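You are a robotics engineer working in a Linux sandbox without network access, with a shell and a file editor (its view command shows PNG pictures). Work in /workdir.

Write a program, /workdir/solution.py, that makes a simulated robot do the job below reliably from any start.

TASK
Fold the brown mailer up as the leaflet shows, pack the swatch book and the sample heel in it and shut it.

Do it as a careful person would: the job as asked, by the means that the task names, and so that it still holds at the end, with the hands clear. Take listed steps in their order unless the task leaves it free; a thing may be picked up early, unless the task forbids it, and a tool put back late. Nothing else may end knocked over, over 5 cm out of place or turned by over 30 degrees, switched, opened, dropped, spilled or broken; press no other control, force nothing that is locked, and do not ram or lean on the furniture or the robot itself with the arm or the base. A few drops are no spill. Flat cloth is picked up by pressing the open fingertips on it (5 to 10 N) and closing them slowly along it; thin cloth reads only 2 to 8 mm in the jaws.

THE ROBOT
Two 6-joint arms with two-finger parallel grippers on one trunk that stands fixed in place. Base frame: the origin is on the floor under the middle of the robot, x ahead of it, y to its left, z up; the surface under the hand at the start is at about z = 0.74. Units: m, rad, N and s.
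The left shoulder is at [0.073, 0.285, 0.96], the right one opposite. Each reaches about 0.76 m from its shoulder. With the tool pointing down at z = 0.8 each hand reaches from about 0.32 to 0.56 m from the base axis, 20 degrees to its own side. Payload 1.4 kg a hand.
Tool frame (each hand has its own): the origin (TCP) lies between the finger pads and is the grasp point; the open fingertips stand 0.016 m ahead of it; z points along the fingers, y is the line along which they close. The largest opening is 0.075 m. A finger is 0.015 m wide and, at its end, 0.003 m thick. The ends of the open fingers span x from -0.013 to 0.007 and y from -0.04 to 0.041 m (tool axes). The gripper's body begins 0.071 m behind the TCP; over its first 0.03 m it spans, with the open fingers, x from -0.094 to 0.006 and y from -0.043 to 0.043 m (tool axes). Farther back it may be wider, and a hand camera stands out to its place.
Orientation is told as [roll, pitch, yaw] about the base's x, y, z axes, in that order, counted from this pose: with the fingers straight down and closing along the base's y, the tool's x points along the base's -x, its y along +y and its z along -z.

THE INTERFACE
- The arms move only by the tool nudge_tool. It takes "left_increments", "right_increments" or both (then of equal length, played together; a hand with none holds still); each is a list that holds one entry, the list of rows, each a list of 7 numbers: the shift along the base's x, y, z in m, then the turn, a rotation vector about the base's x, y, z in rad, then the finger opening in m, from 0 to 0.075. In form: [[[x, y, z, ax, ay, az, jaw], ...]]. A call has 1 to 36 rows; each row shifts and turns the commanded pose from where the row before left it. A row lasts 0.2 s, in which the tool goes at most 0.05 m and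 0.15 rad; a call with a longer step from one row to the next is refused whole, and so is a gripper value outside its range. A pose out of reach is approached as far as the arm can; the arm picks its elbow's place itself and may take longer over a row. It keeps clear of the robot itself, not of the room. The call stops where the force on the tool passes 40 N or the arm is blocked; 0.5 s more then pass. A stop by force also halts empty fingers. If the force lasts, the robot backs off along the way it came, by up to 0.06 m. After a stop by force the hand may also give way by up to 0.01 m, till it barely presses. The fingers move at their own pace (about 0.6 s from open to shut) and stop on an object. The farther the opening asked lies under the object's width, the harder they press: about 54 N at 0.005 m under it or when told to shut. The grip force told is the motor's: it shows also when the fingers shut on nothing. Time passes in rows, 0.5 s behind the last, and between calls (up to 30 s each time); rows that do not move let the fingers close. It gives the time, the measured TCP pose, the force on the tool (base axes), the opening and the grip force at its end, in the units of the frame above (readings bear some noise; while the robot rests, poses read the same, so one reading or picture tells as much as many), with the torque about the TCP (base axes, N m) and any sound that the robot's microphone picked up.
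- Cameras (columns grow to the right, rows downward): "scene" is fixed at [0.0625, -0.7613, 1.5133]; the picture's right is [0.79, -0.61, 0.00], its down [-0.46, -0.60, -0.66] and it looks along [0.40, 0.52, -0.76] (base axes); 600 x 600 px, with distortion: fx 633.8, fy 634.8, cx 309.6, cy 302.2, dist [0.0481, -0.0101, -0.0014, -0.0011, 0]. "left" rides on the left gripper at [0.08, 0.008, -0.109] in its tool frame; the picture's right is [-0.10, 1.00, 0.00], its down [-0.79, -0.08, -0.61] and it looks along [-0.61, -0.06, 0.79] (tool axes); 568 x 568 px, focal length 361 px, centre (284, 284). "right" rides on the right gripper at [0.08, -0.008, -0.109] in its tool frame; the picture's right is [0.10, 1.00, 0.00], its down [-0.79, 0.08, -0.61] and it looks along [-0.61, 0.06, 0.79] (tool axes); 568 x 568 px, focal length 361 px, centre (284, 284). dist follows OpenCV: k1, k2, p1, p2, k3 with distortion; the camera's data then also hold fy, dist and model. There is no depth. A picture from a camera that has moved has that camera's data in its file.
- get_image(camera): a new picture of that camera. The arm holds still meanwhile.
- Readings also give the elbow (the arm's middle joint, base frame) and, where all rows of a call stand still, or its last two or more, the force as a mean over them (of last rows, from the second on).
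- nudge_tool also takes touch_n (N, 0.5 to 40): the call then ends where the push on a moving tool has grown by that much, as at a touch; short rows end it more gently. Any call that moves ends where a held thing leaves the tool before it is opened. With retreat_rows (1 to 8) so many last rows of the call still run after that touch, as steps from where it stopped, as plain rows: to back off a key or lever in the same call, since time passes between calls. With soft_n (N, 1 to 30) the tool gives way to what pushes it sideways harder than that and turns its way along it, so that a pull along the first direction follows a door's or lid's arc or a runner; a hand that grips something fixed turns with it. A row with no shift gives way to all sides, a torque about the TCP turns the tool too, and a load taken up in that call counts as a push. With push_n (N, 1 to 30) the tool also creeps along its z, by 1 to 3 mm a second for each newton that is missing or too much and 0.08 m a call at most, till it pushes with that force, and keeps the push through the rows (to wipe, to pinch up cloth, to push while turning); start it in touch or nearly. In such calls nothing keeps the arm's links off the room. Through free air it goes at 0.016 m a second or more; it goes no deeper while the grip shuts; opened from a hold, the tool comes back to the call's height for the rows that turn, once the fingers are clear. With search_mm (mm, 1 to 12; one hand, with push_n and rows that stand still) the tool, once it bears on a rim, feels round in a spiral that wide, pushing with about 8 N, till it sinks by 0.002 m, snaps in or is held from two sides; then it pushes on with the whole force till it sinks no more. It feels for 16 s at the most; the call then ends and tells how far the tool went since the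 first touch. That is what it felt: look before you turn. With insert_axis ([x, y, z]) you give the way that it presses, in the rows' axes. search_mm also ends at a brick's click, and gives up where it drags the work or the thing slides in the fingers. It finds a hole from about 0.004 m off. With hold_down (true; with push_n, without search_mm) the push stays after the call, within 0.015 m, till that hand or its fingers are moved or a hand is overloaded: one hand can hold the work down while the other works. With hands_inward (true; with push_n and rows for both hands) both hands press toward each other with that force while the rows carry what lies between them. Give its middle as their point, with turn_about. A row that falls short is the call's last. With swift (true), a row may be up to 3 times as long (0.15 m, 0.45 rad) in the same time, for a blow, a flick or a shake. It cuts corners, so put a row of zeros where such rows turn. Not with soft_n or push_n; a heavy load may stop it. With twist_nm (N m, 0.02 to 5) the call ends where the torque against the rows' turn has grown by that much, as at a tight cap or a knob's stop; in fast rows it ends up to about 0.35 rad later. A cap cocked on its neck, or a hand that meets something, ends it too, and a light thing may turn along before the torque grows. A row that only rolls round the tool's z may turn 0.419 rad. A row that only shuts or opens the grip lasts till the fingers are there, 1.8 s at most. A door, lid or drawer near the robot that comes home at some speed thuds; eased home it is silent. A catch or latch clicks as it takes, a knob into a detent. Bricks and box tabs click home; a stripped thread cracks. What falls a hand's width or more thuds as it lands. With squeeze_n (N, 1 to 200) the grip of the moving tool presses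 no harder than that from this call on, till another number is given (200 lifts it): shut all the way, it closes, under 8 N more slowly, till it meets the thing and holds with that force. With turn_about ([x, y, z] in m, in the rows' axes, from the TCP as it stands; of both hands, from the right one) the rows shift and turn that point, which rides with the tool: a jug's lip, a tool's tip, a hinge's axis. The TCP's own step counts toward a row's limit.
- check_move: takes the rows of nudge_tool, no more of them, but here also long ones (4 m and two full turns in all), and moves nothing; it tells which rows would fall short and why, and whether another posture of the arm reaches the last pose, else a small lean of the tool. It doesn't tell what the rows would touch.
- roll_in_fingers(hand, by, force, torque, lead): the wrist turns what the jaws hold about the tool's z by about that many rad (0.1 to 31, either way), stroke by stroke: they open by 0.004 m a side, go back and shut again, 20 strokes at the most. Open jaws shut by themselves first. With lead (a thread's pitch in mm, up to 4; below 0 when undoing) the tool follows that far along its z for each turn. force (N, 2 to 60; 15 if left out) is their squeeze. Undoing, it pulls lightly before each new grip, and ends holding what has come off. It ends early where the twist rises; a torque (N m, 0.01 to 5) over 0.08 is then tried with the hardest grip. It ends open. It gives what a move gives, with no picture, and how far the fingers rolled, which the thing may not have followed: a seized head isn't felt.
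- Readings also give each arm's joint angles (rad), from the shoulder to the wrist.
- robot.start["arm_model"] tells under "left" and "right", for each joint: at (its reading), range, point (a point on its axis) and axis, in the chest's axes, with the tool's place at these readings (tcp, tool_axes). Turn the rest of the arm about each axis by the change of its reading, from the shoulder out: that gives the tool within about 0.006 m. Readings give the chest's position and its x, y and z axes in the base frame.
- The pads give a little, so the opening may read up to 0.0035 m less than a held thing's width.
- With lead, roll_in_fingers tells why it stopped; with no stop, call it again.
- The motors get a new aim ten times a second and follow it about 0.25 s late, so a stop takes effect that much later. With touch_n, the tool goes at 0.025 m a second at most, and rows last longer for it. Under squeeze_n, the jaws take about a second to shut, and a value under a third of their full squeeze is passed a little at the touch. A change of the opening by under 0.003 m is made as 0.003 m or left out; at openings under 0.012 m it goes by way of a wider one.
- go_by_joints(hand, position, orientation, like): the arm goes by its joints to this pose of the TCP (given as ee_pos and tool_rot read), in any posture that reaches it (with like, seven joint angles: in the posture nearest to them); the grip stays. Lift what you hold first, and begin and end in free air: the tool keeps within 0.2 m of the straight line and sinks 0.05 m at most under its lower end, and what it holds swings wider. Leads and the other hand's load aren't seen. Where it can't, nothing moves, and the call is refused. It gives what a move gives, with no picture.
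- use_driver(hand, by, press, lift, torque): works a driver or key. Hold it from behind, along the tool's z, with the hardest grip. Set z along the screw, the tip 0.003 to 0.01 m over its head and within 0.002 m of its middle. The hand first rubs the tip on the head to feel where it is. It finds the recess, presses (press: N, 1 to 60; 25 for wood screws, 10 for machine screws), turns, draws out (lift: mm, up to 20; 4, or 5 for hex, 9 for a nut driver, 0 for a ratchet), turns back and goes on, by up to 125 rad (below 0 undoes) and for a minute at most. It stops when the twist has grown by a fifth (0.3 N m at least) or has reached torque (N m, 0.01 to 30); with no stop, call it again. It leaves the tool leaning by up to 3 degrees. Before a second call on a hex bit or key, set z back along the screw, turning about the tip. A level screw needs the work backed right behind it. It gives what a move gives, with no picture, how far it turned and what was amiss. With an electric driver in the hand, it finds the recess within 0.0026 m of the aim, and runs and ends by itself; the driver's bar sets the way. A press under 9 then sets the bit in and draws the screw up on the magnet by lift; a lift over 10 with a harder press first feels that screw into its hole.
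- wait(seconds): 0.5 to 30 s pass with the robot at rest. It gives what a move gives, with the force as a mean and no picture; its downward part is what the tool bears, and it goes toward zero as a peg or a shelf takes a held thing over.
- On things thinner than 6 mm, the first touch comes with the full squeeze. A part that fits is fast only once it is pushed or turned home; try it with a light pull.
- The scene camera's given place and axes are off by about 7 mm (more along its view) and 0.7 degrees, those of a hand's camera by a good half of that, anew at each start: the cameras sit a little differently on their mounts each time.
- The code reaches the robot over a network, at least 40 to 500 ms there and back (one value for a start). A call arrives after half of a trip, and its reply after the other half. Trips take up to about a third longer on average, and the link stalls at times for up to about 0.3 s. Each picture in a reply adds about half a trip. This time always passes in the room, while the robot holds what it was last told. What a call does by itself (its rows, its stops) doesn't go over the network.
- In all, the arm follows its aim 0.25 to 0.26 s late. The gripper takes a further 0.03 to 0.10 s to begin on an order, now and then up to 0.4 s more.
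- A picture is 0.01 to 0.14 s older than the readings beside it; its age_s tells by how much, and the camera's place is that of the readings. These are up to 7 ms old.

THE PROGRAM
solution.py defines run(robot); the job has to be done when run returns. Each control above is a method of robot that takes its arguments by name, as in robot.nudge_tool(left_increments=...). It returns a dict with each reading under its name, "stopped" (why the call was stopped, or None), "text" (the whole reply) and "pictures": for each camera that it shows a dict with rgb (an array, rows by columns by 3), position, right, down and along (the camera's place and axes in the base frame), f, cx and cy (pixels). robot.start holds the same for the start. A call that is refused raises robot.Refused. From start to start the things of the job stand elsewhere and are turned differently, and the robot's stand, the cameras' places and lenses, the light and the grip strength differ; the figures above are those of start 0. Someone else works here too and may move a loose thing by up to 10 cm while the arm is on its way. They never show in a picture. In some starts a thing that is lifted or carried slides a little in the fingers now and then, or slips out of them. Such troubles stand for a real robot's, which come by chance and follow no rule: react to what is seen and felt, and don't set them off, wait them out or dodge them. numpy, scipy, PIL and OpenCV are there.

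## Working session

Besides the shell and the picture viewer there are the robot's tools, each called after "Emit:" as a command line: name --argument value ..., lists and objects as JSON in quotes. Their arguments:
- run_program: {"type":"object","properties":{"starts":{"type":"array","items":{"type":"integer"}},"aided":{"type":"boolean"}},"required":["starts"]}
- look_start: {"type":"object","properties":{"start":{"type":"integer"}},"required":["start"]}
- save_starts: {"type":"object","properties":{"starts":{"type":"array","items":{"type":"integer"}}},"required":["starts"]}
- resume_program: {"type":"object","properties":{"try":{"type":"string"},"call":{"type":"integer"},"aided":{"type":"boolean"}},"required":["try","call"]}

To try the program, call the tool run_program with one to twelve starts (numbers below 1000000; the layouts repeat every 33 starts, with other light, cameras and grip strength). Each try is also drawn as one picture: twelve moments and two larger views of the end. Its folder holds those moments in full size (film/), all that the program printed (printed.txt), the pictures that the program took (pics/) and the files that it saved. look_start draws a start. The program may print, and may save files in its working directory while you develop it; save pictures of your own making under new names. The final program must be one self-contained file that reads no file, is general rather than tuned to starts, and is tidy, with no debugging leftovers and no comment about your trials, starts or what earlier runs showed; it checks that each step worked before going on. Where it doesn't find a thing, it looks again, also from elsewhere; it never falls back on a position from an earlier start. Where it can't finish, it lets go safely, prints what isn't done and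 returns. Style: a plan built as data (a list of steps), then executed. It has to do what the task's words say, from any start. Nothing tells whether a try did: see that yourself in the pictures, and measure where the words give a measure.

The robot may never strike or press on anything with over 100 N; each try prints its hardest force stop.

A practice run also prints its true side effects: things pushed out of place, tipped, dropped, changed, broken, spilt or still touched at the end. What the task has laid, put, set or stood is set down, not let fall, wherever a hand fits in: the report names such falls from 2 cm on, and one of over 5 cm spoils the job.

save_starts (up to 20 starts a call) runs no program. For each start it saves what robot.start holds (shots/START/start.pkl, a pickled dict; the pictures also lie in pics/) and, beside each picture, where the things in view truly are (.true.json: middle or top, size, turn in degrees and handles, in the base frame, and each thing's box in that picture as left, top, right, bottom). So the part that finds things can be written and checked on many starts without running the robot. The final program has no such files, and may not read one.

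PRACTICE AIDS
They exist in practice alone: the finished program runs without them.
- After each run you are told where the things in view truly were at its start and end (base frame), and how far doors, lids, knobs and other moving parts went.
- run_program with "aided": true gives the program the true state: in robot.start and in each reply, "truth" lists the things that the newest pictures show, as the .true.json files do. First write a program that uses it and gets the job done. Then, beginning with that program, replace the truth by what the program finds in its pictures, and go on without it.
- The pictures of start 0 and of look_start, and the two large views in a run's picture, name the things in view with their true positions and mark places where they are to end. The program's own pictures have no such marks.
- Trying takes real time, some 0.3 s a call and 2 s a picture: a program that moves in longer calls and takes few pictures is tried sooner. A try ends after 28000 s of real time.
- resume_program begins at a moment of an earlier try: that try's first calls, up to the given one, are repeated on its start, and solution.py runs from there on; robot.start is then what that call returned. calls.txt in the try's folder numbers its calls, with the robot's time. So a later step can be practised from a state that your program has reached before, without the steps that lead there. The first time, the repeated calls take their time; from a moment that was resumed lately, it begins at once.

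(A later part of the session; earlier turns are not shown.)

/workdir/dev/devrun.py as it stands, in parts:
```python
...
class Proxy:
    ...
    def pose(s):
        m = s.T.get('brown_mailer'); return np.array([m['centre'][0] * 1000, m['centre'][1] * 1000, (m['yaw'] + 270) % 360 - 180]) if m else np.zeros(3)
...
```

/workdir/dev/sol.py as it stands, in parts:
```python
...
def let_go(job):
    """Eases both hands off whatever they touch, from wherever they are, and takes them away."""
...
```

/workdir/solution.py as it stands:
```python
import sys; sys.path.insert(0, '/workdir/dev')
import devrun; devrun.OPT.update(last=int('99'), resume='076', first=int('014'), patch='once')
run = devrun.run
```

Emit:
resume_program --try "076_start5" --call 226 --aided true

```text
start 5: the program ran to its end; ended at 609 s after 52 calls; force stops 0; side effects: none; picture: runs/087_start5/film.png
truly, at the start (base frame, m): brown mailer middle [0.395, -0.087, 0.741], turned -88.0 degrees; swatch book middle [0.324, 0.266, 0.748], turned 124.0 degrees; brown mailer inside top [0.399, -0.087, 0.743], turned -88.0 degrees; sample heel middle [0.369, -0.461, 0.748], turned 30.0 degrees; brown mailer left front ear middle [0.297, 0.039, 0.741], turned to -0.0 degrees (shut 90.0, open 0.0); brown mailer left wall top middle [0.39, 0.083, 0.741], turned to 0.0 degrees (shut 90.0, open 0.0); brown mailer left outer wall middle [0.391, 0.048, 0.741], turned to 0.0 degrees (shut 90.0, open 0.0); brown mailer left inner wall middle [0.389, 0.117, 0.741], turned to 0.0 degrees (shut 90.0, open 0.0); brown mailer right front ear middle [0.305, -0.218, 0.741], turned to -0.0 degrees (shut 90.0, open 0.0); brown mailer left back ear middle [0.485, 0.045, 0.741], turned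 to 0.0 degrees (shut 90.0, open 0.0); brown mailer right outer wall middle [0.4, -0.222, 0.741], turned to 0.0 degrees (shut 90.0, open 0.0); brown mailer right wall top middle [0.401, -0.257, 0.741], turned to 0.0 degrees (shut 90.0, open 0.0); brown mailer right inner wall middle [0.402, -0.291, 0.741], turned to 0.0 degrees (shut 90.0, open 0.0); brown mailer front wall middle [0.3, -0.09, 0.741], turned to 0.0 degrees (shut 90.0, open 0.0); brown mailer right back ear middle [0.494, -0.212, 0.741], turned to 0.0 degrees (shut 90.0, open 0.0); brown mailer back wall middle [0.491, -0.084, 0.741], turned to -0.0 degrees (shut 90.0, open 0.0)
truly, at the end (base frame, m): brown mailer middle [0.473, -0.003, 0.741], turned -89.0 degrees; swatch book middle [0.423, 0.376, 0.748], turned -161.0 degrees; brown mailer inside top [0.477, -0.003, 0.743], turned -89.0 degrees; sample heel middle [0.369, -0.461, 0.748], turned 30.0 degrees; brown mailer left inner wall middle [0.47, 0.119, 0.819], turned to 62.0 degrees (shut 90.0, open 0.0); brown mailer left wall top middle [0.469, 0.14, 0.794], turned to 22.5 degrees (shut 90.0, open 0.0); brown mailer left lid wing middle [0.562, 0.115, 0.865], turned to 0.3 degrees (shut 90.0, open 0.0); brown mailer right lid wing middle [0.56, -0.115, 0.867], turned to 22.4 degrees (shut 90.0, open 0.0); brown mailer right front ear middle [0.43, -0.109, 0.779], turned to 80.6 degrees (shut 90.0, open 0.0); brown mailer right inner wall middle [0.478, -0.207, 0.742], turned to -0.0 degrees (shut 90.0, open 0.0); brown mailer left front ear middle [0.425, 0.093, 0.779], turned to 95.1 degrees (shut 90.0, open 0.0); brown mailer right wall top middle [0.478, -0.173, 0.742], turned to 0.0 degrees (shut 90.0, open 0.0); brown mailer left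 outer wall middle [0.47, 0.12, 0.766], turned to 51.2 degrees (shut 90.0, open 0.0); brown mailer right outer wall middle [0.477, -0.138, 0.742], turned to 0.2 degrees (shut 90.0, open 0.0); brown mailer right back ear middle [0.518, -0.103, 0.777], turned to 88.2 degrees (shut 90.0, open 0.0); brown mailer left back ear middle [0.513, 0.101, 0.777], turned to 82.8 degrees (shut 90.0, open 0.0)
truly, parts that move: brown mailer left front ear turns from 90 (shut) to 0 (open) degrees: -0 at the start, -0 to 109.5 on the way, 95.1 at the end; brown mailer left wall top turns from 90 (shut) to 0 (open) degrees: 0 at the start, -0.2 to 45 on the way, 22.5 at the end; brown mailer left outer wall turns from 90 (shut) to 0 (open) degrees: 0 at the start, 0 to 91 on the way, 51.2 at the end; brown mailer left inner wall turns from 90 (shut) to 0 (open) degrees: 0 at the start, 0 to 108.2 on the way, 62 at the end; brown mailer right front ear turns from 90 (shut) to 0 (open) degrees: -0 at the start, -0 to 94.5 on the way, 80.6 at the end; brown mailer left back ear turns from 90 (shut) to 0 (open) degrees: 0 at the start, 0 to 97.3 on the way, 82.8 at the end; brown mailer right outer wall turns from 90 (shut) to 0 (open) degrees: 0 at the start, 0 to 0.6 on the way, 0.2 at the end; brown mailer right wall top turns from 90 (shut) to 0 (open) degrees: 0 at the start, 0 to 0 on the way, 0 at the end
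  TROUBLE something holds a hand back
  STOP stopped in row 8 (left hand): the held thing left the tool; the commanded pose is now the measured one
  STOP None row 1 (row 1: the arm can't take that pose from this posture; short by 0.0 m and 0.052 rad)
FAILED 16 roll the left side wall over something holds a hand back
END #278 back=77 front=72 lbe=83 lfe=95 li=62 lo=51 lt=22 rbe=88 rfe=81 rw=22
```

```bash
cd /workdir; cat > lg.sh <<'EOF'
#!/bin/bash
# lg.sh RUNPREFIX [first last]: the log of these steps
cd /workdir; for d in runs/$1*; do echo "#### $d"; awk -v a=${2:-0} -v b=${3:-99} '/^== /{on=($2>=a && $2<=b)} on' $d/log.txt | grep -v "take:2\|release:.*\] *$\|LOOK[0-9]* d[-0-9,]* *$\|let_go.*\] *$" | sed 's/ g0.0//g; s/(the readings.*//; s/; the commanded pose.*//; s/roll_side_wall/roll/; s/ [lr]\[-6[0-9],[45][0-9],[0-9]* e-\?[0-9],-\?[0-9],-\?[0-9] g2.[0-9]\]//'; done
EOF
./lg.sh 087
```

```text
#### runs/087_start5
== 14 bend the left lid wing back (#226, 0 s)
 #227 release:1 lfe=95 rfe=94 lbe=83 front=85 rbe=88 back=92 rw=22 @425,-1,0 book=423,376,748,-161,0 heel=369,-461,748,30,0
 #228 release:2 r[-64,53,23 e1,0,2 g55.4] front=75
 #232 LOOK0 d-13,0,0 lfe=88(95) rfe=88(94) rbe=95(88) 
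 #233 take:3 r[-66,55,23 e0,1,1 g55.4] 
 #234 take:4 front=84 back=90 @428,0,0
 #235 take:6 r[-17,50,23 e-5,-3,2 g2.2] front=88 back=87 @470,5,1
 #236 take:7 r[-21,52,19 e-9,-1,-3 g2.2] 
 #238 LOOK1 d-11,-1,0 lfe=87(95) rfe=88(94) rbe=94(88) 
 #240 bend_wing_back:8 l[99,114,128 e2,-4,11] back=71
 #241 bend_wing_back:9 l[8,170,160 e-1,0,1] 
 #244 LOOK2 d-9,1,0 back=78(71) lid=5(-0) lfe=87(95) lw=-38(0) rfe=88(94) rw=10(22) 
== 15 pry the left inner wall up (#244, 530 s)
 #246 LOOK3 d-11,0,0 lid=6(-0) lfe=87(95) lw=-24(0) rfe=88(94) rw=10(22) 
 #248 pry_up:11 l[-16,257,-1 e-4,0,-1] 
 #249 pry_up:12 l[-15,232,-1 e-3,-5,-1] 
 #250 pry_up:13 l[-15,207,50 e-3,-7,2] lt=13 li=41
 #251 pry_up:14 l[-17,257,70 e-5,0,-1] lt=0 li=18
 #254 LOOK4 d-12,0,0 lid=5(-0) lfe=87(95) li=22(18) lw=-15(0) rfe=88(94) rw=11(22) 
== 16 roll the left side wall over (#254, 554 s)
 #256 LOOK5 d-12,0,0 lfe=87(95) rfe=88(94) 
 #258 roll:24 l[-18,214,16 e-3,3,2] lt=4 lo=2 li=21
 #259 roll:25 l[-26,97,95 e-6,-1,3 g39.8] lo=89 lbe=89
 #260 roll:27 l[-19,104,75 e-4,-4,10 g37.0] lt=6 li=26 lbe=91
 #261 roll:27 l[-21,102,67 e-6,-1,3 g34.2] lt=12 li=34
 #262 roll:27 l[-21,101,61 e-6,2,-2 g29.8] lt=25 li=41 lbe=93
 #263 roll:27 l[-21,101,57 e-6,4,-3 g27.7] lt=45 lbe=97
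 #264 roll:27 l[-21,102,61 e-6,7,5 g25.4] lfe=100 li=46
 #265 roll:27 l[-16,98,66 e-1,5,14 g24.8] lfe=110 lt=43 lo=91 li=53
 #266 roll:29 l[43,83,42 e7,-1,30 g44.2 r0,-4,1] lfe=105 lt=22 li=104 lbe=92 back=75 @472,3,0
 #267 roll:31 l[48,84,42 e12,-4,30 g38.2 r-1,-5,2] lfe=96 li=108 @475,2,-1
  TROUBLE something holds a hand back
  STOP stopped in row 8 (left hand): the held thing left the tool
 #269 let_go:8 l[51,85,49 e3,1,7 g36.0] lt=28 lo=89 li=104 lbe=90 back=77
 #270 let_go:8 l[51,83,48 e3,-1,6 g58.1] lo=87 li=94
 #271 let_go:8 l[-5,87,84 e1,0,-2 g58.1] lt=23 lo=56 li=66 lbe=83
 #272 let_go:8 l[-61,87,126 e-1,-2,-3 g58.1] lo=52 li=62
  STOP None row 1 (row 1: the arm can't take that pose from this posture; short by 0.0 m and 0.052 rad)
 #275 let_go:8 r[-61,54,24 e5,-5,7 g22.1] front=76
 #276 let_go:8 r[-80,100,62 e-8,7,-15 g22.1] rfe=81 front=72 @473,-3,1
FAILED 16 roll the left side wall over something holds a hand back
END #278 back=77 front=72 lbe=83 lfe=95 li=62 lo=51 lt=22 rbe=88 rfe=81 rw=22
```

```bash
cd /workdir; wc -l src/*.py; cat go.sh lg.sh build.sh
```

```text
  269 src/p1.py
  278 src/p2.py
  103 src/p3.py
  148 src/p4.py
  175 src/p5.py
  288 src/p6.py
  103 src/p7.py
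 1364 total
#!/bin/bash
# go.sh LAST [TRY FIRST [PATCH]]: stub solution.py that runs the real program with logging
cd /workdir; ./build.sh
cat > solution.py <<EOT
import sys; sys.path.insert(0, '/workdir/dev')
import devrun; devrun.OPT.update(last=int('$1'), resume='$2', first=int('0$3'), patch='$4')
run = devrun.run
EOT
[ -n "$2" ] && cd dev && python3 -c "
import pickle, glob, sol
f = glob.glob('/workdir/runs/$2*/state.pkl')[0]; print(f.split('/')[-2], 'call', pickle.load(open(f, 'rb'))[sol.PLAN[int('$3')].name][0])"
true
#!/bin/bash
# lg.sh RUNPREFIX [first last]: the log of these steps
cd /workdir; for d in runs/$1*; do echo "#### $d"; awk -v a=${2:-0} -v b=${3:-99} '/^== /{on=($2>=a && $2<=b)} on' $d/log.txt | grep -v "take:2\|release:.*\] *$\|LOOK[0-9]* d[-0-9,]* *$\|let_go.*\] *$" | sed 's/ g0.0//g; s/(the readings.*//; s/; the commanded pose.*//; s/roll_side_wall/roll/; s/ [lr]\[-6[0-9],[45][0-9],[0-9]* e-\?[0-9],-\?[0-9],-\?[0-9] g2.[0-9]\]//'; done
#!/bin/bash
# concatenates src/p*.py into dev/sol.py
cd /workdir; python3 - <<'EOT'
import glob
open('dev/sol.py', 'w').write('\n\n\n'.join(open(f).read().strip('\n') for f in sorted(glob.glob('src/p*.py'))) + '\n')
EOT
```

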